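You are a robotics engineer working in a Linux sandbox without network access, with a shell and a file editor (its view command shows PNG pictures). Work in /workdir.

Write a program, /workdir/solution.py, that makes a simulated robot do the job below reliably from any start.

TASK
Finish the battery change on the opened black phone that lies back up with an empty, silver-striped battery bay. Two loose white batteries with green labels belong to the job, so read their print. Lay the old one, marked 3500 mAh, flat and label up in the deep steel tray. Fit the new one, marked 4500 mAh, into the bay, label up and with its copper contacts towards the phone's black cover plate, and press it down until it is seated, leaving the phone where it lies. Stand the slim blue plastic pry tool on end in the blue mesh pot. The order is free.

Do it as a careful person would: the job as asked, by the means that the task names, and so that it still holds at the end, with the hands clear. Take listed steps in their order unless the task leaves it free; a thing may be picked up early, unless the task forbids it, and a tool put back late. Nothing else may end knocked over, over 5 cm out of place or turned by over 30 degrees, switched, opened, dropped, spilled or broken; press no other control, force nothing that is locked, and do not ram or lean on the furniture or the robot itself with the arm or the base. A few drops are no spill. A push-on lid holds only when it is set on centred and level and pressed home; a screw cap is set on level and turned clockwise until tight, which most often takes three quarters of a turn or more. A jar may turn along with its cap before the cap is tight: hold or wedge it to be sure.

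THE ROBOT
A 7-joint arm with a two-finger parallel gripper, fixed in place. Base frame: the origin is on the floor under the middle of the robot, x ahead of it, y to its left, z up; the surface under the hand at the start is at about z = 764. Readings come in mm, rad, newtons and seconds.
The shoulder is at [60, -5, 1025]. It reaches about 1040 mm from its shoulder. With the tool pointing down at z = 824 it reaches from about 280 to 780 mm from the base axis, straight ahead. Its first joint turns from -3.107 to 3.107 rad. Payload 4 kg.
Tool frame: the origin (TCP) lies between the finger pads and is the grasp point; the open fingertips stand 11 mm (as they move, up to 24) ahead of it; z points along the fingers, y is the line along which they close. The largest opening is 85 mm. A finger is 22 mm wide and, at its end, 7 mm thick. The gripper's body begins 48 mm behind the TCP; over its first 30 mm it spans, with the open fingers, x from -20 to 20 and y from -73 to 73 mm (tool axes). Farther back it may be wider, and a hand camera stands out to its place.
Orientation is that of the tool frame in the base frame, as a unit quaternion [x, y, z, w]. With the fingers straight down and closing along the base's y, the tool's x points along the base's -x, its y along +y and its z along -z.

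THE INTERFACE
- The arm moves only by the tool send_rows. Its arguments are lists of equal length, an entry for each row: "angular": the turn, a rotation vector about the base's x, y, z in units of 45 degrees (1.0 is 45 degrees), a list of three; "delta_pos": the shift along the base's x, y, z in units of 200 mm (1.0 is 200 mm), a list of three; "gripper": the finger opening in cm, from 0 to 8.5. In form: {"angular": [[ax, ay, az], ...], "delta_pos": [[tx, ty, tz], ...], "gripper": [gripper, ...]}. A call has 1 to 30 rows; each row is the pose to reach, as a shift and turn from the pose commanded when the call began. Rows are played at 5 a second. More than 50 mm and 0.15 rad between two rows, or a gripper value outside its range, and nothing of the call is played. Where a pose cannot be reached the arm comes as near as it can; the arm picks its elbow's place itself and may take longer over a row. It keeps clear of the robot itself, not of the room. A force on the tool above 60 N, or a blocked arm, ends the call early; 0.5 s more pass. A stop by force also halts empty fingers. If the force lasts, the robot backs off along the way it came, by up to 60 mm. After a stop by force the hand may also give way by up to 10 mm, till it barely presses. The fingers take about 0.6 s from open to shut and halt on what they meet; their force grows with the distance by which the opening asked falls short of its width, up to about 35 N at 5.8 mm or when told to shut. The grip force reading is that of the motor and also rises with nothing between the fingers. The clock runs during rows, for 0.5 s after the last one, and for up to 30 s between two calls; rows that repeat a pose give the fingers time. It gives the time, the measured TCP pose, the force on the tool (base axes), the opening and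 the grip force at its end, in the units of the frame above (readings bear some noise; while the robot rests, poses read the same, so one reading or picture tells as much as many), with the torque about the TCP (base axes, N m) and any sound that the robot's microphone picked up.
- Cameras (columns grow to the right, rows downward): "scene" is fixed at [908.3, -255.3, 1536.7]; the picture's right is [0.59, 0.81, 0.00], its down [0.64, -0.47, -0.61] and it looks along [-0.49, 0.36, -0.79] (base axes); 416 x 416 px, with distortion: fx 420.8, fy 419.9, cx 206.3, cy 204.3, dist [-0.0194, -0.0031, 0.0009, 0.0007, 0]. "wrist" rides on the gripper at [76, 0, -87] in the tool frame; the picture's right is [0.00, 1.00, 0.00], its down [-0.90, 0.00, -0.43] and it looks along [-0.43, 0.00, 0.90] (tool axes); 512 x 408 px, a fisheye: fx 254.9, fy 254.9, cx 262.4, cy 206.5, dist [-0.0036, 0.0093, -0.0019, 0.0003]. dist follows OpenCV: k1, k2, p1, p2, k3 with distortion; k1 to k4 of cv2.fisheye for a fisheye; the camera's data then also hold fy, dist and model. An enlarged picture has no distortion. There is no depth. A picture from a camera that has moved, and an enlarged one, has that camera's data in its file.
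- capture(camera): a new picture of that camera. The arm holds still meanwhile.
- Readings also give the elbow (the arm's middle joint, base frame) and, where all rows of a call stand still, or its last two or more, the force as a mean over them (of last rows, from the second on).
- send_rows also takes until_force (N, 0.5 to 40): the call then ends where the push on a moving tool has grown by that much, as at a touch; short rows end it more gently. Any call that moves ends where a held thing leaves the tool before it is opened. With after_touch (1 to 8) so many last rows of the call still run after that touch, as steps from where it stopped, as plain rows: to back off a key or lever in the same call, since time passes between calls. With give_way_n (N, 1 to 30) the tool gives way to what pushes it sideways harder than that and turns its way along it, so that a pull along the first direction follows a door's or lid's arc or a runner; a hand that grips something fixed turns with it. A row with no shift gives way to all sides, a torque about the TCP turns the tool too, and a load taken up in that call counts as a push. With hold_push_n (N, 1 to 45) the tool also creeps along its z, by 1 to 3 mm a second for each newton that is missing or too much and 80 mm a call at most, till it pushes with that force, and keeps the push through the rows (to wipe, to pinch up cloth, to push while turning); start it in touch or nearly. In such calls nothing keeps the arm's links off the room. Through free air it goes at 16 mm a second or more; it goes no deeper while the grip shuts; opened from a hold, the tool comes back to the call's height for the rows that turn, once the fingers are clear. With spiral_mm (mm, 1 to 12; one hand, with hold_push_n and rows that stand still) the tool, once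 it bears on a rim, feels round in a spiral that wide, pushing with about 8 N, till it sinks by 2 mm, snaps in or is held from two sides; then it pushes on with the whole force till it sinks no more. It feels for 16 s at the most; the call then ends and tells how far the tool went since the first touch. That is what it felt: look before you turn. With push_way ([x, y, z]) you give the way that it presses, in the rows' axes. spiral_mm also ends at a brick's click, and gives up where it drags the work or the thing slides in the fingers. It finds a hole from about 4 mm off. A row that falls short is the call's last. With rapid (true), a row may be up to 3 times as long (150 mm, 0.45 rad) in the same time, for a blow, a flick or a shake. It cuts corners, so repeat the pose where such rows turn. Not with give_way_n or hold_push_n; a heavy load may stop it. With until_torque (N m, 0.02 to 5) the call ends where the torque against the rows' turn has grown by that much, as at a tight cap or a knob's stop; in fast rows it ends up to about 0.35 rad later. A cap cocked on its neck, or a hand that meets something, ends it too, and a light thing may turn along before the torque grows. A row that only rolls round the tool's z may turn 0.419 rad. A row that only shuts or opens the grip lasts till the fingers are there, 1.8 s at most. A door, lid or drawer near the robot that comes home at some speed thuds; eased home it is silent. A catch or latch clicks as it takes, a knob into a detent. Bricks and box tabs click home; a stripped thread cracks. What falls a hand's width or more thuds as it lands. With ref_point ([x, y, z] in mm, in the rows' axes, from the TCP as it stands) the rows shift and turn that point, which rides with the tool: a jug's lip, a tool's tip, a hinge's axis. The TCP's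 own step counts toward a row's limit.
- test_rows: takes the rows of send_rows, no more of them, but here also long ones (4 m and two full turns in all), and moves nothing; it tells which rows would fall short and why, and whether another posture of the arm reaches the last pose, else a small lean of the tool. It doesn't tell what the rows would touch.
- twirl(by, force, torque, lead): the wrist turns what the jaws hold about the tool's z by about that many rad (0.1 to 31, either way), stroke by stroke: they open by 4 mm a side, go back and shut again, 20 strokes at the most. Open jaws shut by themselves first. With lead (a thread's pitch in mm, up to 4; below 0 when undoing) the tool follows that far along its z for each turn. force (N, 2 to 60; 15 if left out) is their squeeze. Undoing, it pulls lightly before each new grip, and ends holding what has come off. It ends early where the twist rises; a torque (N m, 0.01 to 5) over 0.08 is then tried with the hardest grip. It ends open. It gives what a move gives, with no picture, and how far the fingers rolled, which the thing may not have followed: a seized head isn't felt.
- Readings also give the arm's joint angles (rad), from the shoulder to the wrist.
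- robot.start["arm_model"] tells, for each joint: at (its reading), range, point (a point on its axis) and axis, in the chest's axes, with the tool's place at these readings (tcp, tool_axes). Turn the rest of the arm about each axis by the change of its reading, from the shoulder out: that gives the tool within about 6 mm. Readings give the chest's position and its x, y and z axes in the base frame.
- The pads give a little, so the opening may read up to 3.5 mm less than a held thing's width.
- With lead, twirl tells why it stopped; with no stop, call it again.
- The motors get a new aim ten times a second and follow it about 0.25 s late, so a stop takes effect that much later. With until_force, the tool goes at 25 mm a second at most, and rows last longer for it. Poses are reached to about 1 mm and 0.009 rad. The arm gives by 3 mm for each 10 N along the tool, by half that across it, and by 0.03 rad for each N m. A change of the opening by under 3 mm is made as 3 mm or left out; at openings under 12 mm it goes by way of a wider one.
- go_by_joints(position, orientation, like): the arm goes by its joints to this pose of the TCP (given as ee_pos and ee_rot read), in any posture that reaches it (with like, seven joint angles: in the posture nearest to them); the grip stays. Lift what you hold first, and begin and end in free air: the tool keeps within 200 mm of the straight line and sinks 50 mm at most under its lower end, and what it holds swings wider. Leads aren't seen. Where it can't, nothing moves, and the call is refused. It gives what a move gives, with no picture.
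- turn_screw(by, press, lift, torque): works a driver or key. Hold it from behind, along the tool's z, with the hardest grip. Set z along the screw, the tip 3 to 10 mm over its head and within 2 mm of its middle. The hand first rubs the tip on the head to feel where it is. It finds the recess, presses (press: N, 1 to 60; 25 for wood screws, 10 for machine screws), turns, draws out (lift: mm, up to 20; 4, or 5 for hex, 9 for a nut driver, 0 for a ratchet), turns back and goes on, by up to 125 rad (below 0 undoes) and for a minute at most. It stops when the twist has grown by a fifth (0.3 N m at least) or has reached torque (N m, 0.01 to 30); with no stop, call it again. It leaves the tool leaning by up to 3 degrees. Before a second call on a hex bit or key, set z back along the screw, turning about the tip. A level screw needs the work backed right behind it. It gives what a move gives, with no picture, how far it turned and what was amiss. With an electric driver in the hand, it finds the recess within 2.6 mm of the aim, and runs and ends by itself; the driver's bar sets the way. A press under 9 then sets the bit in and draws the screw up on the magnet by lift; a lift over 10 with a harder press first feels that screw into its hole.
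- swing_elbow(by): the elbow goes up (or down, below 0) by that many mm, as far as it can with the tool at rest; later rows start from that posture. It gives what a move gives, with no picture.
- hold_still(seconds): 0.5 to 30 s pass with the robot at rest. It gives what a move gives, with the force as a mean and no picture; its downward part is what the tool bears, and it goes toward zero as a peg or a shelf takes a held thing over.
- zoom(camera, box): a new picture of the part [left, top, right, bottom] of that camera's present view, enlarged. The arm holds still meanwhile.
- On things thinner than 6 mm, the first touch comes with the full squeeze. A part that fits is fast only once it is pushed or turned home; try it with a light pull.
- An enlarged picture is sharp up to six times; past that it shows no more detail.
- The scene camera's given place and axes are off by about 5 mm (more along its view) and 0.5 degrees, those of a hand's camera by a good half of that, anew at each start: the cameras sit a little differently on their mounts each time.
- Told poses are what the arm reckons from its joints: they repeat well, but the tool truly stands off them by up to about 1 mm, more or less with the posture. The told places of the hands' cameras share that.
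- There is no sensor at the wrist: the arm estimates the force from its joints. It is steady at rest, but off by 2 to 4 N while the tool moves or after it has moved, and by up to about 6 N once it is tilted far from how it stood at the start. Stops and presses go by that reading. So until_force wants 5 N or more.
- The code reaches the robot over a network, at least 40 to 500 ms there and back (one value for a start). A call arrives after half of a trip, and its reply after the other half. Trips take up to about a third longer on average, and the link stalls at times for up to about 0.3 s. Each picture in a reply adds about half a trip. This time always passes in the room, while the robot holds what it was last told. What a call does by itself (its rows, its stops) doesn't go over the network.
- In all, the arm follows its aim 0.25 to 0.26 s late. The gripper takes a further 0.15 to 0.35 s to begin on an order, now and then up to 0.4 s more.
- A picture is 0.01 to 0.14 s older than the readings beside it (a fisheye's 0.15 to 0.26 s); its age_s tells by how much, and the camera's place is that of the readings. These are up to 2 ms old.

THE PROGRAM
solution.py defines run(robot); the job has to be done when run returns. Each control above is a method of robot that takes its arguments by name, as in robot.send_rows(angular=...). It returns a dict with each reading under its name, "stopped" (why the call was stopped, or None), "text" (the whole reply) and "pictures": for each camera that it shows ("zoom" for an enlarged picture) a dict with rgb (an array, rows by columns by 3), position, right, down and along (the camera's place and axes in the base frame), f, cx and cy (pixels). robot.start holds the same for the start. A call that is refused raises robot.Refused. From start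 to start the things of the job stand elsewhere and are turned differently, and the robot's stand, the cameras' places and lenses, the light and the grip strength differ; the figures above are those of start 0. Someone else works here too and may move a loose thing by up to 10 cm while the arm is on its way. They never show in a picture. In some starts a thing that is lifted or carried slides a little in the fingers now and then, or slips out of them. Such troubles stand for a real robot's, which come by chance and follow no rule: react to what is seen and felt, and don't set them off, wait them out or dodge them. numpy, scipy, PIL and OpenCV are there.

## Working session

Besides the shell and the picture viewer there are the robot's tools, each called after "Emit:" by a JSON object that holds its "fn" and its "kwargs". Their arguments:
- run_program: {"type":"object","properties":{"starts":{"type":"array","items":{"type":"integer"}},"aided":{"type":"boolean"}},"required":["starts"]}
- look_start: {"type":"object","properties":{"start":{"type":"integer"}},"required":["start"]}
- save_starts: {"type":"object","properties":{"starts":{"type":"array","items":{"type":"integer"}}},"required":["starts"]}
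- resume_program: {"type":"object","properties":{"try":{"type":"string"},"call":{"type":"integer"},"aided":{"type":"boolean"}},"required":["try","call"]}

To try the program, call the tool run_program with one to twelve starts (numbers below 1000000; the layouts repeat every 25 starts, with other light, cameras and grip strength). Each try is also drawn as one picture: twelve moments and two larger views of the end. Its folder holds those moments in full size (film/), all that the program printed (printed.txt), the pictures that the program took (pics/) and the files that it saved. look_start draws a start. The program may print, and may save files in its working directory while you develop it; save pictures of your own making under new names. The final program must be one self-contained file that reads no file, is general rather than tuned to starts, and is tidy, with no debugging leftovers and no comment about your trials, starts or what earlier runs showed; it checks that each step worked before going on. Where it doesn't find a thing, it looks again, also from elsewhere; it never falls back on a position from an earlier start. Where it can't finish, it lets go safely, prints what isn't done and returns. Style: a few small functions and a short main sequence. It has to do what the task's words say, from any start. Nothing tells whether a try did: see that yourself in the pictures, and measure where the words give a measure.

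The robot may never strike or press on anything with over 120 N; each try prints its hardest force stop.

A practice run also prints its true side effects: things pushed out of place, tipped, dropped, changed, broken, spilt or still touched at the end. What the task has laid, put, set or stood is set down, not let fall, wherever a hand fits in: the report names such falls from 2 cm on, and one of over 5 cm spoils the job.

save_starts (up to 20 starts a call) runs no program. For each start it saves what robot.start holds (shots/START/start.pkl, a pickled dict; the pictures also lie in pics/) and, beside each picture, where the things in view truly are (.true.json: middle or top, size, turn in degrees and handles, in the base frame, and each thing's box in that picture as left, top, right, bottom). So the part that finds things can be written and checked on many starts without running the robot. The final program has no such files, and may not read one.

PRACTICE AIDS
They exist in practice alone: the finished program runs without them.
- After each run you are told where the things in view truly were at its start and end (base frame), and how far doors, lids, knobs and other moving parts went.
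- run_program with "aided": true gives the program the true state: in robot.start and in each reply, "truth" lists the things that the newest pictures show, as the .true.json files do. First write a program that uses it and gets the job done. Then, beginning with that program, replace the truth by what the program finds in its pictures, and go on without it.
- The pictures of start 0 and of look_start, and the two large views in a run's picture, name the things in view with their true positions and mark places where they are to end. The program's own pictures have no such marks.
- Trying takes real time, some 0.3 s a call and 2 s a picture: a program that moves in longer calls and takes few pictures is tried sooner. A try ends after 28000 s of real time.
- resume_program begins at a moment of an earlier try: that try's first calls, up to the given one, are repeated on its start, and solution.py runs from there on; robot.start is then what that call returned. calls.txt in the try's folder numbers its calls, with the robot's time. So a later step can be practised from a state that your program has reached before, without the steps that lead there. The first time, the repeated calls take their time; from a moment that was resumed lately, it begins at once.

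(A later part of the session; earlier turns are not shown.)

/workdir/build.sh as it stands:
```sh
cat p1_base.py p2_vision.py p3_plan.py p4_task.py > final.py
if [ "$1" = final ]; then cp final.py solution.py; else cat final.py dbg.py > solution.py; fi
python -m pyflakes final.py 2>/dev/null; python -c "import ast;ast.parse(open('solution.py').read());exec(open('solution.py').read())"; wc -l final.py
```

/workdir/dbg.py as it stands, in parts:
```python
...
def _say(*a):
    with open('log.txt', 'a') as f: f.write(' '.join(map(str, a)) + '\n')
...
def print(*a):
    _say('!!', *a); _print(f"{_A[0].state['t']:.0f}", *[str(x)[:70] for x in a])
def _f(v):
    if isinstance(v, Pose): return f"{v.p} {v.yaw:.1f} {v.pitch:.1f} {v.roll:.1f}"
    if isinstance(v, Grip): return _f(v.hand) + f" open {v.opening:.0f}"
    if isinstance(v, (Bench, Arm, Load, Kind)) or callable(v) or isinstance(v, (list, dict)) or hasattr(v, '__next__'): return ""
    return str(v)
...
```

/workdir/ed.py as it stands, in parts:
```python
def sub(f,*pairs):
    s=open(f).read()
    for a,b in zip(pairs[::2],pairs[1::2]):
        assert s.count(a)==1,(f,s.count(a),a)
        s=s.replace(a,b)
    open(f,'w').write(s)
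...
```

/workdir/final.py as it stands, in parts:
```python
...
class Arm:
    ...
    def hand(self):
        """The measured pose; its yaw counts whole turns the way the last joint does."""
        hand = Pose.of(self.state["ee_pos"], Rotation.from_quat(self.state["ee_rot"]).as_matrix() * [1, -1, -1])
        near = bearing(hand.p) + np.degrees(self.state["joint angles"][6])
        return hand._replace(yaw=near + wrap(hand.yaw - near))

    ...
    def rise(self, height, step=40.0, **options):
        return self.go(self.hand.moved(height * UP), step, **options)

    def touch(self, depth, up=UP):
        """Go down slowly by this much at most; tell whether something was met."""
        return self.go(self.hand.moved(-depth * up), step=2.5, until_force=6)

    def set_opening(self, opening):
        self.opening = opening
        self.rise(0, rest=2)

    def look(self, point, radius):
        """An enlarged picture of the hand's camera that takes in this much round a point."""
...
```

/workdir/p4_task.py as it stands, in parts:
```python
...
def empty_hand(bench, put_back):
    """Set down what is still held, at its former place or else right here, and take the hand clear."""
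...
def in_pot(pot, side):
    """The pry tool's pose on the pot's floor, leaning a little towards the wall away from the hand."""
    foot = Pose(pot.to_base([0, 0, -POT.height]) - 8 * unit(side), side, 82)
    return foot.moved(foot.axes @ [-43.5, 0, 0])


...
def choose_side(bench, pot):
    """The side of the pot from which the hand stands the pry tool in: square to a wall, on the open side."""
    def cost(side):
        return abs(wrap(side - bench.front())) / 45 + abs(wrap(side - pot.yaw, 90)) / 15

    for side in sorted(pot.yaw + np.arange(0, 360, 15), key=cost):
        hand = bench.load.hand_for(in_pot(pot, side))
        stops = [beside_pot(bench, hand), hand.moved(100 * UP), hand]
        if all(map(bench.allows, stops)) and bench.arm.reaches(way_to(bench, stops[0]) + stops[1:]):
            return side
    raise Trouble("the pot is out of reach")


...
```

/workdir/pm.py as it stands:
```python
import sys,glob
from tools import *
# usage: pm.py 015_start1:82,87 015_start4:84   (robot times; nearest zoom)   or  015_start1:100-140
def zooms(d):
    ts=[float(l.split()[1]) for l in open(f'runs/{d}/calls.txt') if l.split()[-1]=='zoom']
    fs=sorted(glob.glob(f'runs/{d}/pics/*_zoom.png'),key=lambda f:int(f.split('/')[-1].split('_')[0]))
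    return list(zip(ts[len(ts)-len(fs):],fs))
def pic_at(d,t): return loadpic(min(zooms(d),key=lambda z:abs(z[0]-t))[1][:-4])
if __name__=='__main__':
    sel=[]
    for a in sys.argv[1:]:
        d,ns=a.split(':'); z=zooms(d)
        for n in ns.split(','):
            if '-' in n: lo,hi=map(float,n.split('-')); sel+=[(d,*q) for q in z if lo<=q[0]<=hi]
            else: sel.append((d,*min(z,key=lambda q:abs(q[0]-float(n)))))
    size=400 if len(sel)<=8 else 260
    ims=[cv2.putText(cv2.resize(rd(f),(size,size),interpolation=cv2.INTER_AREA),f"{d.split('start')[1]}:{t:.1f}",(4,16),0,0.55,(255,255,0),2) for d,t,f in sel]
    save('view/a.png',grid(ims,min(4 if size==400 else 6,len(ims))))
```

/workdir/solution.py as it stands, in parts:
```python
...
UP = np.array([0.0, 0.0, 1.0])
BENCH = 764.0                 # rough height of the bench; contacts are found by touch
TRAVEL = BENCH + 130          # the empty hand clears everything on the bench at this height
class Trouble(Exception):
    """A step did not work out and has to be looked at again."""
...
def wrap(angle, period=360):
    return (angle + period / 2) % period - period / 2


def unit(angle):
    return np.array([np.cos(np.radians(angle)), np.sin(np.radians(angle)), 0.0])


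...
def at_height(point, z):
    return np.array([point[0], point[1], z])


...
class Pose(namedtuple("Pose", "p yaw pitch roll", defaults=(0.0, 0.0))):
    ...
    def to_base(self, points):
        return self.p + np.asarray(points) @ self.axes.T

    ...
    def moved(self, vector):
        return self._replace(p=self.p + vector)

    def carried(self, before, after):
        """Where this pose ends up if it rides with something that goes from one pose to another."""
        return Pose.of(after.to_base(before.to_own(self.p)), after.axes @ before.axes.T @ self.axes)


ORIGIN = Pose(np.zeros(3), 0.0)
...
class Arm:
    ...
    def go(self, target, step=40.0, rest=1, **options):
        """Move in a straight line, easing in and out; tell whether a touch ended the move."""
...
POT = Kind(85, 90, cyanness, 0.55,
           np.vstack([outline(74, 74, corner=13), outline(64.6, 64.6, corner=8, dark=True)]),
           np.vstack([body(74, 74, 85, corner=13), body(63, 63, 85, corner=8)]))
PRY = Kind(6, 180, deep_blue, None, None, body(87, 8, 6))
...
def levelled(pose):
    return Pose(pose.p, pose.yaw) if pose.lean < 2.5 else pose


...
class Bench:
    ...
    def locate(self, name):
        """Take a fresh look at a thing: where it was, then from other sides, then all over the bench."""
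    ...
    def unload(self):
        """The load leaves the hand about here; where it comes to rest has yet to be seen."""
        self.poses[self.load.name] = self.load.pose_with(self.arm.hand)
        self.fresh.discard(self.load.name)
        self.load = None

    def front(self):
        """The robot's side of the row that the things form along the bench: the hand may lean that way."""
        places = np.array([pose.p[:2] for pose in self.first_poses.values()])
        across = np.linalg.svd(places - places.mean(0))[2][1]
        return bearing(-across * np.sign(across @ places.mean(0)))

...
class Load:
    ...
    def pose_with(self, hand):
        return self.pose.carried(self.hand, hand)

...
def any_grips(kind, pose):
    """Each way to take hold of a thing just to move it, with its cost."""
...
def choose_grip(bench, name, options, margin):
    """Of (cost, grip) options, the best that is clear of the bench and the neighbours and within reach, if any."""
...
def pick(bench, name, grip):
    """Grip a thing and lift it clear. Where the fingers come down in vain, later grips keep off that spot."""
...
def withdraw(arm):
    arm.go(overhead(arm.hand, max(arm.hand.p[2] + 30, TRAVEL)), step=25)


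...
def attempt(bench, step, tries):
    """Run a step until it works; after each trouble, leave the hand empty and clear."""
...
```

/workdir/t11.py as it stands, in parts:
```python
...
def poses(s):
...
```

View /workdir/view/a.png

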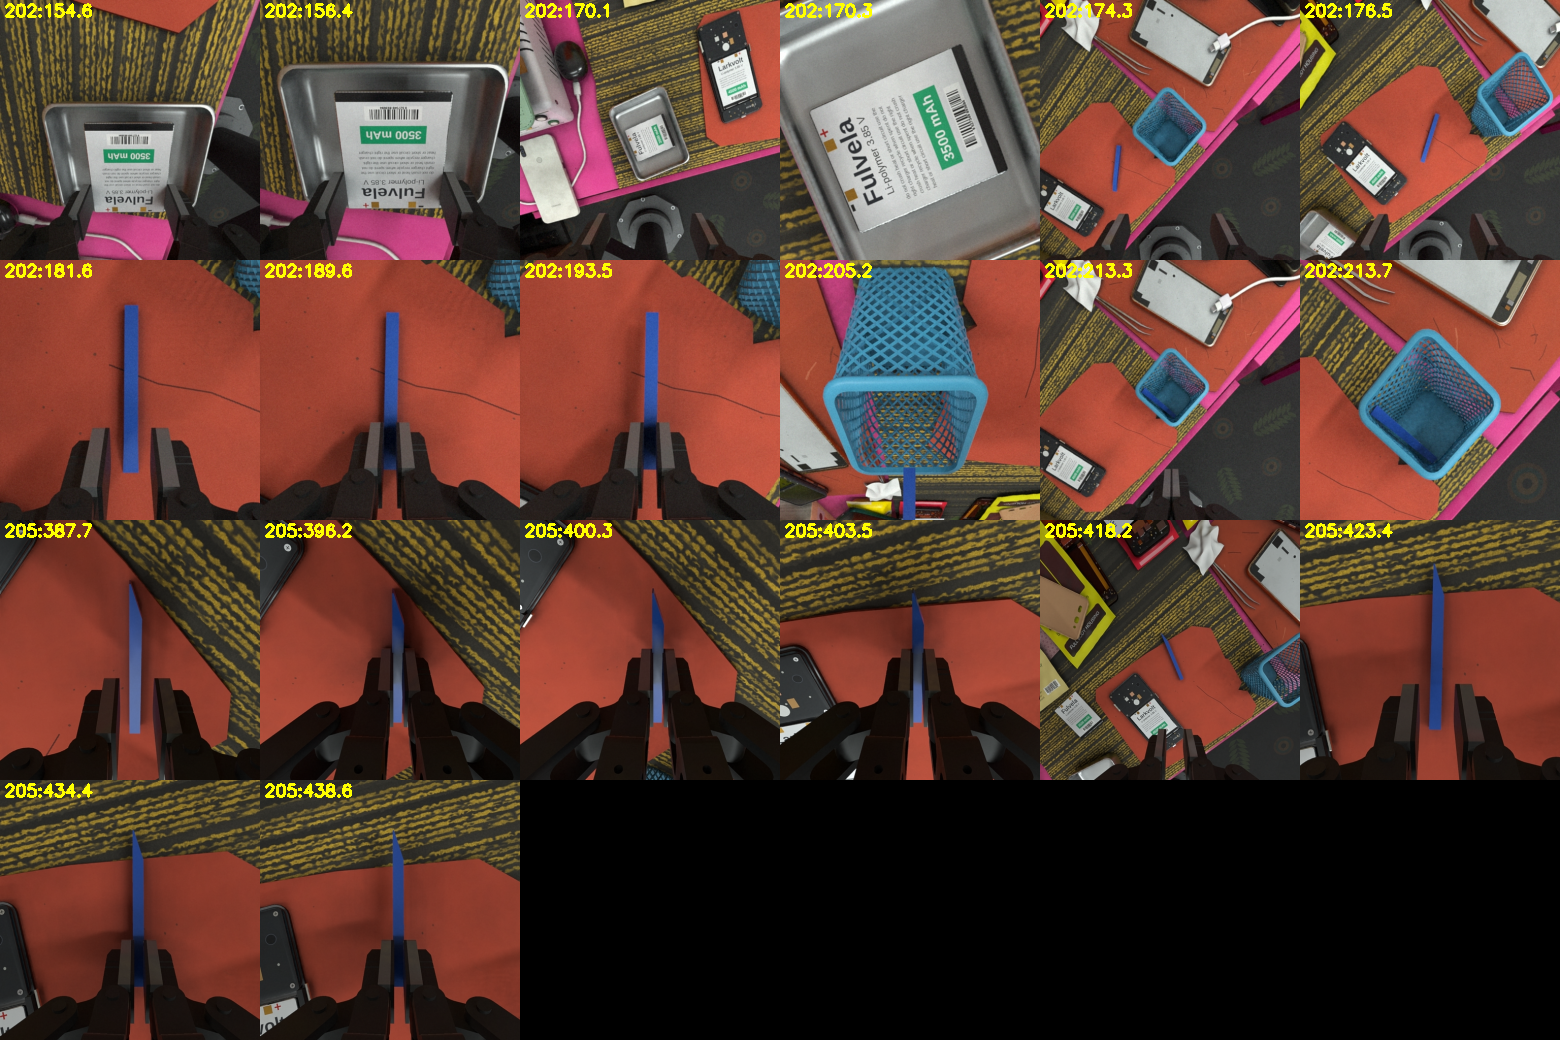

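```bash
cd /workdir && mkdir -p keep2 && cp p?_*.py solution.py keep2/ && cat final.py > solution.py && cat >> solution.py <<'EOF'

def run(robot):
    robot.start["pictures"] = robot.capture(camera="wrist")["pictures"]
    arm = Arm(robot); arm.opening = 51.5
    print(arm.hand.p, arm.width, arm.state['gripper_force'])
    for i in range(12):
        try: arm.rise(4, step=2)
        except Trouble as t: print(t)
        print(arm.state['t'], round(arm.hand.p[2], 1), arm.width, arm.state['gripper_force'], arm.push)
        if arm.width < 55: break
EOF
```

```text
(no output)
```

Emit:
{"fn": "resume_program", "kwargs": {"try": "034_start205", "call": 73}}

```text
start 205: the program ran to its end; ended at 131 s after 5 calls; force stops 0; side effects: none; picture: runs/035_start205/film.png
truly, at the start (base frame, mm): old 3500 mAh battery middle [615.0, 262.0, 766.0], turned -45.0 degrees; inside of the steel wash tray top [468.0, 191.0, 767.0], turned 33.0 degrees; smartphone middle [629.0, 120.0, 770.0], turned -45.0 degrees; pry tool middle [713.0, 120.0, 770.0], turned -55.0 degrees; steel wash tray middle [468.0, 191.0, 779.0], turned 33.0 degrees; heat button middle [398.0, 358.0, 819.0], slid to -0.0 (shut 0.0, open 2.0); small work mat top [658.0, 73.0, 767.0], turned -45.0 degrees; board shield middle [664.0, 155.0, 773.0], turned -45.0 degrees; vacuum button middle [399.0, 356.0, 792.0], slid to -0.0 (shut 0.0, open 2.0); shallow bench drawer middle [584.0, 178.0, 707.0], slid to 0.0 (shut 0.0, open 270.0); usb plug middle [468.0, 358.0, 767.0], turned -57.0 degrees; earbud case lid middle [499.0, 379.0, 779.0], turned to -0.0 degrees (shut 0.0, open 100.0); phone back cover middle [295.0, 339.0, 767.0], turned -45.0 degrees; earbud case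 middle [499.0, 379.0, 767.0], turned -45.0 degrees; spare parts box middle [734.0, 398.0, 1024.0], turned -44.0 degrees; perforated silicone pad middle [421.0, 462.0, 863.0], turned -45.0 degrees
truly, at the end (base frame, mm): old 3500 mAh battery middle [615.0, 261.0, 766.0], turned -45.0 degrees; inside of the steel wash tray top [468.0, 191.0, 767.0], turned 33.0 degrees; smartphone middle [630.0, 121.0, 770.0], turned -45.0 degrees; pry tool middle [714.0, 120.0, 770.0], turned -55.0 degrees; sim tray middle [650.0, 172.0, 771.0], turned 45.0 degrees; board shield middle [665.0, 155.0, 773.0], turned -45.0 degrees; shallow bench drawer middle [584.0, 178.0, 707.0], slid to 0.0 (shut 0.0, open 270.0); display pack middle [714.0, 363.0, 774.0], turned -53.0 degrees; new 4500 mAh battery middle [618.0, 108.0, 772.0], turned -46.0 degrees; white phone power key middle [671.0, 108.0, 771.0], slid to -0.0 (shut 0.0, open 0.0); steel wash tray middle [468.0, 191.0, 779.0], turned 33.0 degrees; earbud case lid middle [499.0, 379.0, 779.0], turned to -0.0 degrees (shut 0.0, open 100.0); earbud case middle [499.0, 379.0, 767.0], turned -45.0 degrees; rubber band tangle middle [626.0, 434.0, 810.0], turned 105.0 degrees; rubber band jar middle [626.0, 434.0, 808.0], turned -45.0 degrees; rubber band tangle middle [626.0, 434.0, 798.0], turned 55.0 degrees
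truly, parts that move: heat button slides from 0 (shut) to 2 (open) mm: -0 at the start, -0 to -0 on the way, -0 at the end; vacuum button slides from 0 (shut) to 2 (open) mm: -0 at the start, -0 to -0 on the way, -0 at the end; shallow bench drawer slides from 0 (shut) to 270 (open) mm: 0 at the start, 0 to 0 on the way, 0 at the end; earbud case lid turns from 0 (shut) to 100 (open) degrees: -0 at the start, -0 to -0 on the way, -0 at the end; bent tweezer leg turns from 0 (shut) to 5 (open) degrees: -0 at the start, -0 to -0 on the way, -0 at the end; white phone power key slides from 0 (shut) to 0 (open) mm: -0 at the start, -0 to -0 on the way, -0 at the end
[614.9 262.5 795.2] 60.0 33.8
125.9 799.9 60.0 33.9 [-0.2  0.  -0.7]
127.6 803.6 60.0 33.0 [0.7 1.8 0.6]
129.2 807.6 60.0 33.9 [-0.4 -0.5 -1.6]
stopped in row 5: the held thing left the tool
130.9 812.2 49.9 0.0 [ 0.   0.3 -1.2]
```

```bash
cd /workdir && cat final.py > solution.py && cat >> solution.py <<'EOF'

def run(robot):
    robot.start["pictures"] = robot.capture(camera="wrist")["pictures"]
    arm = Arm(robot); arm.opening = 0
    def pic():
        arm.look(np.array([728., -78, 815]), 55); print(arm.state['t'], arm.hand.p.round(1), np.round(arm.hand[1:]), arm.width, arm.push)
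    pic(); arm.touch(30); pic(); arm.set_opening(16.5); pic(); arm.rise(0, rest=5); pic(); arm.rise(10, step=4); pic(); arm.rise(20, step=25); pic()
EOF
```

```text
(no output)
```

Emit:
{"fn": "resume_program", "kwargs": {"try": "034_start205", "call": 265}}

```text
start 205: the program ran to its end; ended at 462 s after 12 calls; force stops 0; side effects: phone a battery was dropped, not set down; picture: runs/036_start205/film.png
truly, at the start (base frame, mm): old 3500 mAh battery middle [615.0, 262.0, 766.0], turned -45.0 degrees; inside of the steel wash tray top [468.0, 191.0, 767.0], turned 33.0 degrees; smartphone middle [629.0, 120.0, 770.0], turned -45.0 degrees; pry tool middle [713.0, 120.0, 770.0], turned -55.0 degrees; steel wash tray middle [468.0, 191.0, 779.0], turned 33.0 degrees; heat button middle [398.0, 358.0, 819.0], slid to -0.0 (shut 0.0, open 2.0); small work mat top [658.0, 73.0, 767.0], turned -45.0 degrees; board shield middle [664.0, 155.0, 773.0], turned -45.0 degrees; vacuum button middle [399.0, 356.0, 792.0], slid to -0.0 (shut 0.0, open 2.0); shallow bench drawer middle [584.0, 178.0, 707.0], slid to 0.0 (shut 0.0, open 270.0); usb plug middle [468.0, 358.0, 767.0], turned -57.0 degrees; earbud case lid middle [499.0, 379.0, 779.0], turned to -0.0 degrees (shut 0.0, open 100.0); phone back cover middle [295.0, 339.0, 767.0], turned -45.0 degrees; earbud case middle [499.0, 379.0, 767.0], turned -45.0 degrees; spare parts box middle [734.0, 398.0, 1024.0], turned -44.0 degrees; perforated silicone pad middle [421.0, 462.0, 863.0], turned -45.0 degrees
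truly, at the end (base frame, mm): old 3500 mAh battery middle [593.0, 251.0, 766.0], turned -6.0 degrees; inside of the steel wash tray top [468.0, 191.0, 767.0], turned 33.0 degrees; smartphone middle [633.0, 120.0, 770.0], turned -44.0 degrees; pry tool middle [717.0, 121.0, 770.0], turned -54.0 degrees; blue tool pot top [731.0, -76.0, 767.0], turned -47.0 degrees; mesh tool pot middle [731.0, -76.0, 808.0], turned -47.0 degrees; thick usb plug middle [871.0, -170.0, 774.0], turned 25.0 degrees; display frame middle [881.0, -105.0, 767.0], turned -32.0 degrees; small work mat top [663.0, 73.0, 767.0], turned -44.0 degrees; bent tweezers middle [870.0, 1.0, 765.0], turned -36.0 degrees; bent tweezer leg middle [876.0, 1.0, 765.0], turned to -0.0 degrees (shut 0.0, open 5.0); rubber sheet middle [947.0, -148.0, 762.0], turned -45.0 degrees; new 4500 mAh battery middle [621.0, 107.0, 772.0], turned -45.0 degrees; crumpled tissue middle [916.0, 53.0, 773.0], its own corners [[879.0, 49.0, 764.0], [923.0, 21.0, 765.0], [957.0, 57.0, 772.0], [913.0, 88.0, 768.0]], 86% lying open; water damaged phone charging port middle [940.0, -298.0, 779.0], slid to 0.0 (shut 0.0, open 0.0); loose phone screen middle [970.0, -231.0, 765.0], turned -38.0 degrees
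truly, parts that move: heat button slides from 0 (shut) to 2 (open) mm: -0 at the start, -0 to -0 on the way, -0 at the end; vacuum button slides from 0 (shut) to 2 (open) mm: -0 at the start, -0 to -0 on the way, -0 at the end; shallow bench drawer slides from 0 (shut) to 270 (open) mm: 0 at the start, 0 to 0 on the way, 0 at the end; earbud case lid turns from 0 (shut) to 100 (open) degrees: -0 at the start, -0 to -0 on the way, -0 at the end; white phone power key slides from 0 (shut) to 0 (open) mm: -0 at the start, -0 to -0 on the way, -0 at the end; white phone charging port slides from 0 (shut) to 0 (open) mm: 0 at the start, 0 to 0 on the way, 0 at the end; bent tweezer leg turns from 0 (shut) to 5 (open) degrees: -0 at the start, -0 to -0 on the way, -0 at the end; water damaged phone charging port slides from 0 (shut) to 0 (open) mm: 0 at the start, 0 to 0 on the way, 0 at the end
451.9 [ 709.1 -132.5  867.5] [-110.   35.   17.] 0.0 [-1.1 -0.2  7.9]
454.0 [ 709.8 -132.2  866.8] [-110.   35.   17.] 0.0 [0.5 1.4 0.3]
456.1 [ 708.9 -131.3  867. ] [-110.   35.   16.] 16.8 [ 0.06 -0.02  0.53]
458.4 [ 708.9 -131.3  867. ] [-110.   35.   16.] 16.8 [-0.15 -0.48  0.81]
460.3 [ 709.1 -131.5  876.7] [-110.   35.   16.] 16.8 [ 0.   0.7 -0.1]
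461.8 [ 709.4 -130.9  896.8] [-110.   35.   16.] 16.8 [-1.7  0.6 -1.8]
```

```bash
cd /workdir && cat > side_pry.py <<'EOF'

JOBS = {k: v for k, v in JOBS.items() if 'pry' in k}
def tip_over(bench):
    arm, pry = bench.arm, bench.locate("pry")
    pick(bench, "pry", choose_grip(bench, "pry", [(c, g) for c, g in any_grips(PRY, levelled(pry)) if c < 1], 3))
    place = at_height(pry.p + 15 * unit(135), BENCH + 75)
    arm.go(Pose(place, arm.hand.yaw)); arm.go(Pose(place, 135.0), rest=1)
    end = Pose(at_height(place, BENCH + 42) + 20 * unit(-135), 135.0, 0, -66)
    arm.go(end.moved(30 * UP)); arm.go(end, step=8)
    bench.unload(); arm.set_opening(22); arm.rise(70)
    arm.go(Pose(at_height(place, TRAVEL), 135.0))
_calibrate = calibrate
def calibrate(bench):
    _calibrate(bench)
    if TIP: attempt(bench, tip_over, 4)
_let_go = let_go
def let_go(bench):
    arm, load = bench.arm, bench.load
    if arm.hand.pitch > 30:
        at = bench.poses['pot'].p - 40 * UP
        _say('REL', _f(load.pose_with(arm.hand).carried(bench.poses['pot'], ORIGIN)))
        arm.look(at, 55); bench.unload(); arm.set_opening(load.opening); arm.look(at, 55)
        arm.rise(10, step=4); arm.look(at, 55); withdraw(arm)
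    else: _let_go(bench)
EOF
sh build.sh && (echo "TIP=True"; cat side_pry.py) >> solution.py
```

```text
1081 final.py
```

Emit:
{"fn": "run_program", "kwargs": {"starts": [2,4,5]}}

```text
start 2: the program ran to its end; ended at 140 s after 77 calls; force stops 0; side effects: none; picture: runs/037_start2/film.png
truly, at the start (base frame, mm): old 3500 mAh battery middle [580.0, 297.0, 766.0], turned -45.0 degrees; inside of the steel wash tray top [424.0, 242.0, 767.0], turned -128.0 degrees; smartphone middle [587.0, 178.0, 770.0], turned -39.0 degrees; pry tool middle [645.0, 61.0, 770.0], turned -103.0 degrees; blue tool pot top [693.0, -42.0, 767.0], turned -45.0 degrees; steel wash tray middle [424.0, 242.0, 779.0], turned -128.0 degrees; vacuum button middle [364.0, 392.0, 792.0], slid to -0.0 (shut 0.0, open 2.0); spare parts box middle [698.0, 433.0, 1024.0], turned -44.0 degrees; spare parts box middle [628.0, 506.0, 1021.0], turned -44.0 degrees; earbud case lid middle [464.0, 415.0, 779.0], turned to -0.0 degrees (shut 0.0, open 100.0); usb plug middle [432.0, 393.0, 767.0], turned -57.0 degrees; spare parts box middle [701.0, 436.0, 997.0], turned -44.0 degrees; jar lid middle [591.0, 470.0, 847.0], turned -45.0 degrees; spare parts box middle [636.0, 502.0, 970.0], turned -44.0 degrees; perforated silicone pad middle [386.0, 498.0, 863.0], turned -45.0 degrees; spare parts box middle [701.0, 436.0, 970.0], turned -45.0 degrees
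truly, at the end (base frame, mm): old 3500 mAh battery middle [580.0, 297.0, 766.0], turned -45.0 degrees; inside of the steel wash tray top [424.0, 242.0, 767.0], turned -128.0 degrees; smartphone middle [587.0, 178.0, 770.0], turned -39.0 degrees; pry tool middle [708.0, -28.0, 810.0], turned 135.0 degrees; blue tool pot top [693.0, -42.0, 767.0], turned -45.0 degrees; mesh tool pot middle [693.0, -42.0, 808.0], turned -45.0 degrees; small work mat top [622.0, 108.0, 767.0], turned -45.0 degrees; new 4500 mAh battery middle [712.0, 125.0, 769.0], turned -45.0 degrees; board shield middle [618.0, 217.0, 773.0], turned -39.0 degrees; display frame middle [845.0, -70.0, 767.0], turned -32.0 degrees; bent tweezers middle [834.0, 37.0, 765.0], turned -36.0 degrees; thick usb plug middle [835.0, -134.0, 774.0], turned 25.0 degrees; bent tweezer leg middle [841.0, 36.0, 765.0], turned to -0.0 degrees (shut 0.0, open 5.0); shallow bench drawer middle [548.0, 213.0, 707.0], slid to 0.0 (shut 0.0, open 270.0); crumpled tissue middle [881.0, 89.0, 773.0], its own corners [[843.0, 84.0, 764.0], [887.0, 56.0, 765.0], [921.0, 93.0, 772.0], [878.0, 123.0, 768.0]], 86% lying open; steel wash tray middle [424.0, 242.0, 779.0], turned -128.0 degrees
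truly, parts that move: vacuum button slides from 0 (shut) to 2 (open) mm: -0 at the start, -0 to -0 on the way, -0 at the end; earbud case lid turns from 0 (shut) to 100 (open) degrees: -0 at the start, -0 to -0 on the way, -0 at the end; shallow bench drawer slides from 0 (shut) to 270 (open) mm: 0 at the start, 0 to 0 on the way, 0 at the end; white phone charging port slides from 0 (shut) to 0 (open) mm: 0 at the start, 0 to 0 on the way, 0 at the end; white phone power key slides from 0 (shut) to 0 (open) mm: -0 at the start, -0 to -0 on the way, -0 at the end; bent tweezer leg turns from 0 (shut) to 5 (open) degrees: -0 at the start, -0 to -0 on the way, -0 at the end
140 all done

start 4: the program ran to its end; ended at 126 s after 75 calls; force stops 0; side effects: none; picture: runs/037_start4/film.png
truly, at the start (base frame, mm): old 3500 mAh battery middle [651.0, 297.0, 766.0], turned -45.0 degrees; inside of the steel wash tray top [495.0, 269.0, 767.0], turned 45.0 degrees; smartphone middle [648.0, 174.0, 770.0], turned 136.0 degrees; pry tool middle [692.0, 71.0, 770.0], turned -19.0 degrees; blue tool pot top [764.0, -42.0, 767.0], turned -45.0 degrees; phone back cover middle [330.0, 374.0, 767.0], turned -45.0 degrees; heat button middle [433.0, 393.0, 819.0], slid to -0.0 (shut 0.0, open 2.0); vacuum button middle [435.0, 391.0, 792.0], slid to -0.0 (shut 0.0, open 2.0); long usb lead middle [288.0, 594.0, 836.0]; perforated silicone pad middle [457.0, 498.0, 863.0], turned -46.0 degrees; usb plug middle [503.0, 393.0, 767.0], turned -57.0 degrees; steel wash tray middle [495.0, 269.0, 779.0], turned 45.0 degrees; screen separator middle [502.0, 538.0, 814.0], turned -45.0 degrees; earbud case lid middle [534.0, 415.0, 779.0], turned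 to -0.0 degrees (shut 0.0, open 100.0); earbud case middle [534.0, 415.0, 767.0], turned -45.0 degrees; separator cord middle [537.0, 588.0, 836.0]
truly, at the end (base frame, mm): old 3500 mAh battery middle [651.0, 297.0, 766.0], turned -45.0 degrees; inside of the steel wash tray top [495.0, 269.0, 767.0], turned 45.0 degrees; smartphone middle [648.0, 174.0, 770.0], turned 136.0 degrees; pry tool middle [777.0, -29.0, 810.0], turned 135.0 degrees; blue tool pot top [764.0, -42.0, 767.0], turned -45.0 degrees; mesh tool pot middle [764.0, -42.0, 808.0], turned -45.0 degrees; small work mat top [693.0, 108.0, 767.0], turned -45.0 degrees; board shield middle [614.0, 139.0, 773.0], turned 136.0 degrees; new 4500 mAh battery middle [782.0, 125.0, 769.0], turned -45.0 degrees; display frame middle [916.0, -70.0, 767.0], turned -32.0 degrees; bent tweezers middle [905.0, 36.0, 765.0], turned -36.0 degrees; thick usb plug middle [906.0, -135.0, 774.0], turned 25.0 degrees; bent tweezer leg middle [911.0, 36.0, 765.0], turned to -0.0 degrees (shut 0.0, open 5.0); shallow bench drawer middle [619.0, 213.0, 707.0], slid to 0.0 (shut 0.0, open 270.0); crumpled tissue middle [952.0, 88.0, 773.0], its own corners [[914.0, 84.0, 764.0], [958.0, 56.0, 765.0], [992.0, 92.0, 772.0], [949.0, 123.0, 768.0]], 86% lying open; rubber sheet middle [982.0, -113.0, 762.0], turned -45.0 degrees
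truly, parts that move: heat button slides from 0 (shut) to 2 (open) mm: -0 at the start, -0 to -0 on the way, -0 at the end; vacuum button slides from 0 (shut) to 2 (open) mm: -0 at the start, -0 to -0 on the way, -0 at the end; earbud case lid turns from 0 (shut) to 100 (open) degrees: -0 at the start, -0 to -0 on the way, -0 at the end; white phone charging port slides from 0 (shut) to 0 (open) mm: 0 at the start, 0 to 0 on the way, 0 at the end; shallow bench drawer slides from 0 (shut) to 270 (open) mm: 0 at the start, 0 to 0 on the way, 0 at the end; white phone power key slides from 0 (shut) to 0 (open) mm: -0 at the start, -0 to -0 on the way, -0 at the end; bent tweezer leg turns from 0 (shut) to 5 (open) degrees: -0 at the start, -0 to -0 on the way, -0 at the end
125 all done

start 5: the program crashed; ended at 38 s after 18 calls; force stops 0; side effects: none; picture: runs/037_start5/film.png
truly, at the start (base frame, mm): old 3500 mAh battery middle [615.0, 262.0, 766.0], turned -45.0 degrees; inside of the steel wash tray top [468.0, 191.0, 767.0], turned 33.0 degrees; smartphone middle [629.0, 120.0, 770.0], turned -45.0 degrees; pry tool middle [713.0, 120.0, 770.0], turned -55.0 degrees; blue tool pot top [728.0, -77.0, 767.0], turned -45.0 degrees; small work mat top [658.0, 73.0, 767.0], turned -45.0 degrees; mesh tool pot middle [728.0, -77.0, 808.0], turned -45.0 degrees; board shield middle [664.0, 155.0, 773.0], turned -45.0 degrees; steel wash tray middle [468.0, 191.0, 779.0], turned 33.0 degrees; new 4500 mAh battery middle [747.0, 90.0, 769.0], turned -45.0 degrees; shallow bench drawer middle [584.0, 178.0, 707.0], slid to 0.0 (shut 0.0, open 270.0); bent tweezers middle [870.0, 1.0, 765.0], turned -36.0 degrees; bent tweezer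 leg middle [876.0, 1.0, 765.0], turned to -0.0 degrees (shut 0.0, open 5.0); display frame middle [881.0, -105.0, 767.0], turned -32.0 degrees; thick usb plug middle [871.0, -170.0, 774.0], turned 25.0 degrees; heat button middle [398.0, 358.0, 819.0], slid to -0.0 (shut 0.0, open 2.0)
truly, at the end (base frame, mm): old 3500 mAh battery middle [615.0, 262.0, 766.0], turned -45.0 degrees; inside of the steel wash tray top [468.0, 191.0, 767.0], turned 33.0 degrees; smartphone middle [629.0, 120.0, 770.0], turned -45.0 degrees; pry tool middle [713.0, 120.0, 770.0], turned -55.0 degrees; blue tool pot top [728.0, -77.0, 767.0], turned -45.0 degrees; white phone charging port middle [574.0, 65.0, 771.0], slid to 0.0 (shut 0.0, open 0.0); white phone power key middle [670.0, 108.0, 771.0], slid to -0.0 (shut 0.0, open 0.0); board shield middle [664.0, 155.0, 773.0], turned -45.0 degrees; small work mat top [658.0, 73.0, 767.0], turned -45.0 degrees; sim tray middle [649.0, 171.0, 771.0], turned 45.0 degrees; new 4500 mAh battery middle [747.0, 90.0, 769.0], turned -45.0 degrees; steel wash tray middle [468.0, 191.0, 779.0], turned 33.0 degrees; shallow bench drawer middle [584.0, 178.0, 707.0], slid to 0.0 (shut 0.0, open 270.0); mesh tool pot middle [728.0, -77.0, 808.0], turned -45.0 degrees; spare parts box middle [802.0, 336.0, 970.0], turned -45.0 degrees; spare parts box middle [800.0, 333.0, 1024.0], turned -45.0 degrees
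truly, parts that move: shallow bench drawer slides from 0 (shut) to 270 (open) mm: 0 at the start, 0 to 0 on the way, 0 at the end; bent tweezer leg turns from 0 (shut) to 5 (open) degrees: -0 at the start, -0 to -0 on the way, -0 at the end; heat button slides from 0 (shut) to 2 (open) mm: -0 at the start, -0 to -0 on the way, -0 at the end; vacuum button slides from 0 (shut) to 2 (open) mm: -0 at the start, -0 to -0 on the way, -0 at the end; sixty degree key slides from 0 (shut) to 2 (open) mm: -0 at the start, -0 to -0 on the way, -0 at the end; earbud case lid turns from 0 (shut) to 100 (open) degrees: -0 at the start, -0 to -0 on the way, -0 at the end; white phone charging port slides from 0 (shut) to 0 (open) mm: 0 at the start, 0 to 0 on the way, 0 at the end; white phone power key slides from 0 (shut) to 0 (open) mm: -0 at the start, -0 to -0 on the way, -0 at the end
Traceback (most recent call last):
  File "solution.py", line 1077, in run
    attempt(bench, step, 3)
    ~~~~~~~^^^^^^^^^^^^^^^^
  File "solution.py", line 1057, in attempt
    step(bench)
    ~~~~^^^^^^^
  File "solution.py", line 1137, in calibrate
    if TIP: attempt(bench, tip_over, 4)
            ~~~~~~~^^^^^^^^^^^^^^^^^^^^
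  File "solution.py", line 1057, in attempt
    step(bench)
    ~~~~^^^^^^^
  File "solution.py", line 1127, in tip_over
    pick(bench, "pry", choose_grip(bench, "pry", [(c, g) for c, g in any_grips(PRY, levelled(pry)) if c < 1], 3))
    ~~~~^^^^^^^^^^^^^^^^^^^^^^^^^^^^^^^^^^^^^^^^^^^^^^^^^^^^^^^^^^^^^^^^^^^^^^^^^^^^^^^^^^^^^^^^^^^^^^^^^^^^^^^^^
  File "solution.py", line 778, in pick
    pose, short, touched = come_astride(bench, name, grip)
                           ~~~~~~~~~~~~^^^^^^^^^^^^^^^^^^^
  File "solution.py", line 761, in come_astride
    up, arm.opening = planned.axes[:, 2], grip.opening
                                          ^^^^^^^^^^^^
AttributeError: 'NoneType' object has no attribute 'opening'
```

```bash
cd /workdir; cp keep2/solution.py solution.py; grep -h -E "REL|measure|touch" runs/037_start2/log.txt runs/037_start4/log.txt | cut -c1-170; python pm.py 037_start2:108-140 037_start4:97-126 && echo ok
```

```text
45 touch 22 [0. 0. 1.] -> True hand [645.5  61.4 790.9] -13.7 -0.2 -0.1 w 14.7 F [-0.6 -2.2  2.1] 
57 measure -> None in hand [ -0.6   0.2 -18.1] -0.0 0.3 -0.0 w 7.7
96 touch 22 [0. 0. 1.] -> True hand [618.2 108.8 793. ] -42.9 -30.0 -0.2 w 16.1 F [-1.1 -2.7  2.3] 
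104 measure -> None in hand [ 23.8  -0.8 -37.4] 0.2 30.3 0.4 w 7.3
118 measure -> None in hand [ 23.9  -0.8 -37.2] 0.2 29.8 0.4 w 7.3
128 touch 30 -> True hand [693.8 -42.4 853.1] -134.5 52.4 0.2 w 7.3 F [ 1.5 -5.2  0.4] 
REL [ 14.9  -0.6 -39.3] -177.5 82.2 2.4
43 touch 22 [0. 0. 1.] -> True hand [692.5  73.4 791. ] 70.8 0.3 0.2 w 15.4 F [-0.9  2.6  1.1] 
50 measure -> None in hand [ -0.3   1.1 -18.3] 0.0 -0.1 -0.1 w 7.7
83 touch 22 [0. 0. 1.] -> True hand [666.1 120.4 793.2] -45.0 -30.1 0.3 w 16.3 F [0.3 1.  1.3] 
91 measure -> None in hand [ 22.7   0.2 -36.6] 0.0 30.1 0.0 w 7.0
104 measure -> None in hand [ 22.7   0.2 -36.6] 0.0 30.1 0.0 w 7.0
114 touch 30 -> True hand [763.7 -42.8 851. ] -135.0 52.3 -0.5 w 7.0 F [0.7 0.2 1.6] 
REL [ 14.2  -0.5 -39.6] 178.2 82.4 -2.1
ok
```

View /workdir/view/a.png

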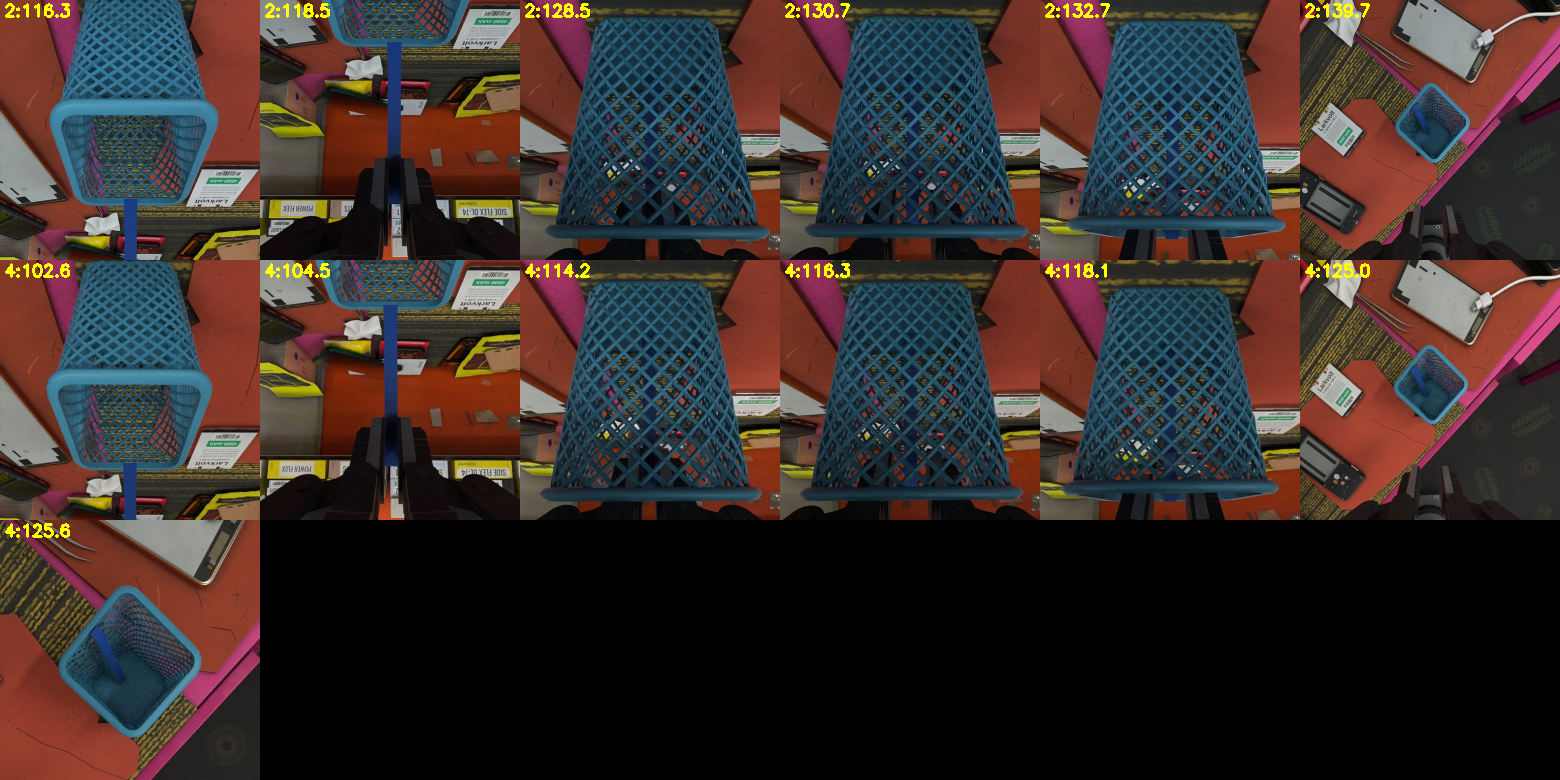

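```bash
cd /workdir && cat ed.py && python - <<'EOF'
import glob,json,collections
c=collections.defaultdict(list)
for f in glob.glob('shots/*/pics/000_scene.true.json'):
    for t in json.load(open(f))['things']:
        if t['name']=='blue tool pot':
            pass
        if 'pot' in t['name'] and 'blue' in t['name']:
            p=t.get('top') or t.get('middle'); c[tuple(round(x/3)*3 for x in p[:2])].append(int(f.split('/')[1]))
for k,v in sorted(c.items()): print(k,sorted(v))
EOF
```

```text
def sub(f,*pairs):
    s=open(f).read()
    for a,b in zip(pairs[::2],pairs[1::2]):
        assert s.count(a)==1,(f,s.count(a),a)
        s=s.replace(a,b)
    open(f,'w').write(s)
def cut(f,start,end,new):
    s=open(f).read(); a=s.index(start); b=s.index(end,a) if end else len(s)
    open(f,'w').write(s[:a]+new+s[b:])
(552, -42) [10, 35]
(573, -21) [22]
(588, -6) [14, 39]
(603, 12) [23]
(657, -147) [32]
(657, -6) [18]
(693, -114) [0, 12, 16, 19, 24, 25, 37]
(693, -42) [2, 26, 27]
(693, 30) [9, 34]
(702, 39) [15]
(729, -78) [3, 5, 28, 30]
(729, -6) [6, 13, 31, 38]
(756, -123) [11]
(765, -114) [20]
(765, -42) [4, 17, 29]
(765, 27) [8, 33]
```

```bash
cd /workdir && python - <<'EOF'
from ed import *
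sub('p4_task.py',
'''leaning a little towards the wall away from the hand."""
    foot = Pose(pot.to_base([0, 0, -POT.height]) - 8 * unit(side), side, 82)''',
'''leaning a little away from the hand."""
    foot = Pose(pot.to_base([0, 0, -POT.height]) - 9 * unit(side), side, 81)''',
'''stands the pry tool in: square to a wall, on the open side."""
    def cost(side):
        return abs(wrap(side - bench.front())) / 45 + abs(wrap(side - pot.yaw, 90)) / 15''',
'''stands the pry tool in: best across a corner, where two walls hold it."""
    def cost(side):
        return abs(wrap(side - bench.front())) / 45 + abs(wrap(side - pot.yaw - 45, 90)) / 15''')
sub('side_pry.py',
'''    pick(bench, "pry", choose_grip(bench, "pry", [(c, g) for c, g in any_grips(PRY, levelled(pry)) if c < 1], 3))
''','''    pick(bench, "pry", choose_grip(bench, "pry", any_grips(PRY, levelled(pry)), 3))
    if arm.width < 6.5:
        print('on its side', arm.width); return empty_hand(bench, True)
''',
'135.0, 0, -66)','135.0, 0, -72)',
'''    arm.go(Pose(at_height(place, TRAVEL), 135.0))
''','''    arm.go(Pose(at_height(place, TRAVEL), 135.0))
    raise Trouble('tipped')
''',
'attempt(bench, tip_over, 4)','attempt(bench, tip_over, 7)')
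EOF
sh build.sh && (echo "TIP=True"; cat side_pry.py) >> solution.py
```

```text
1081 final.py
```

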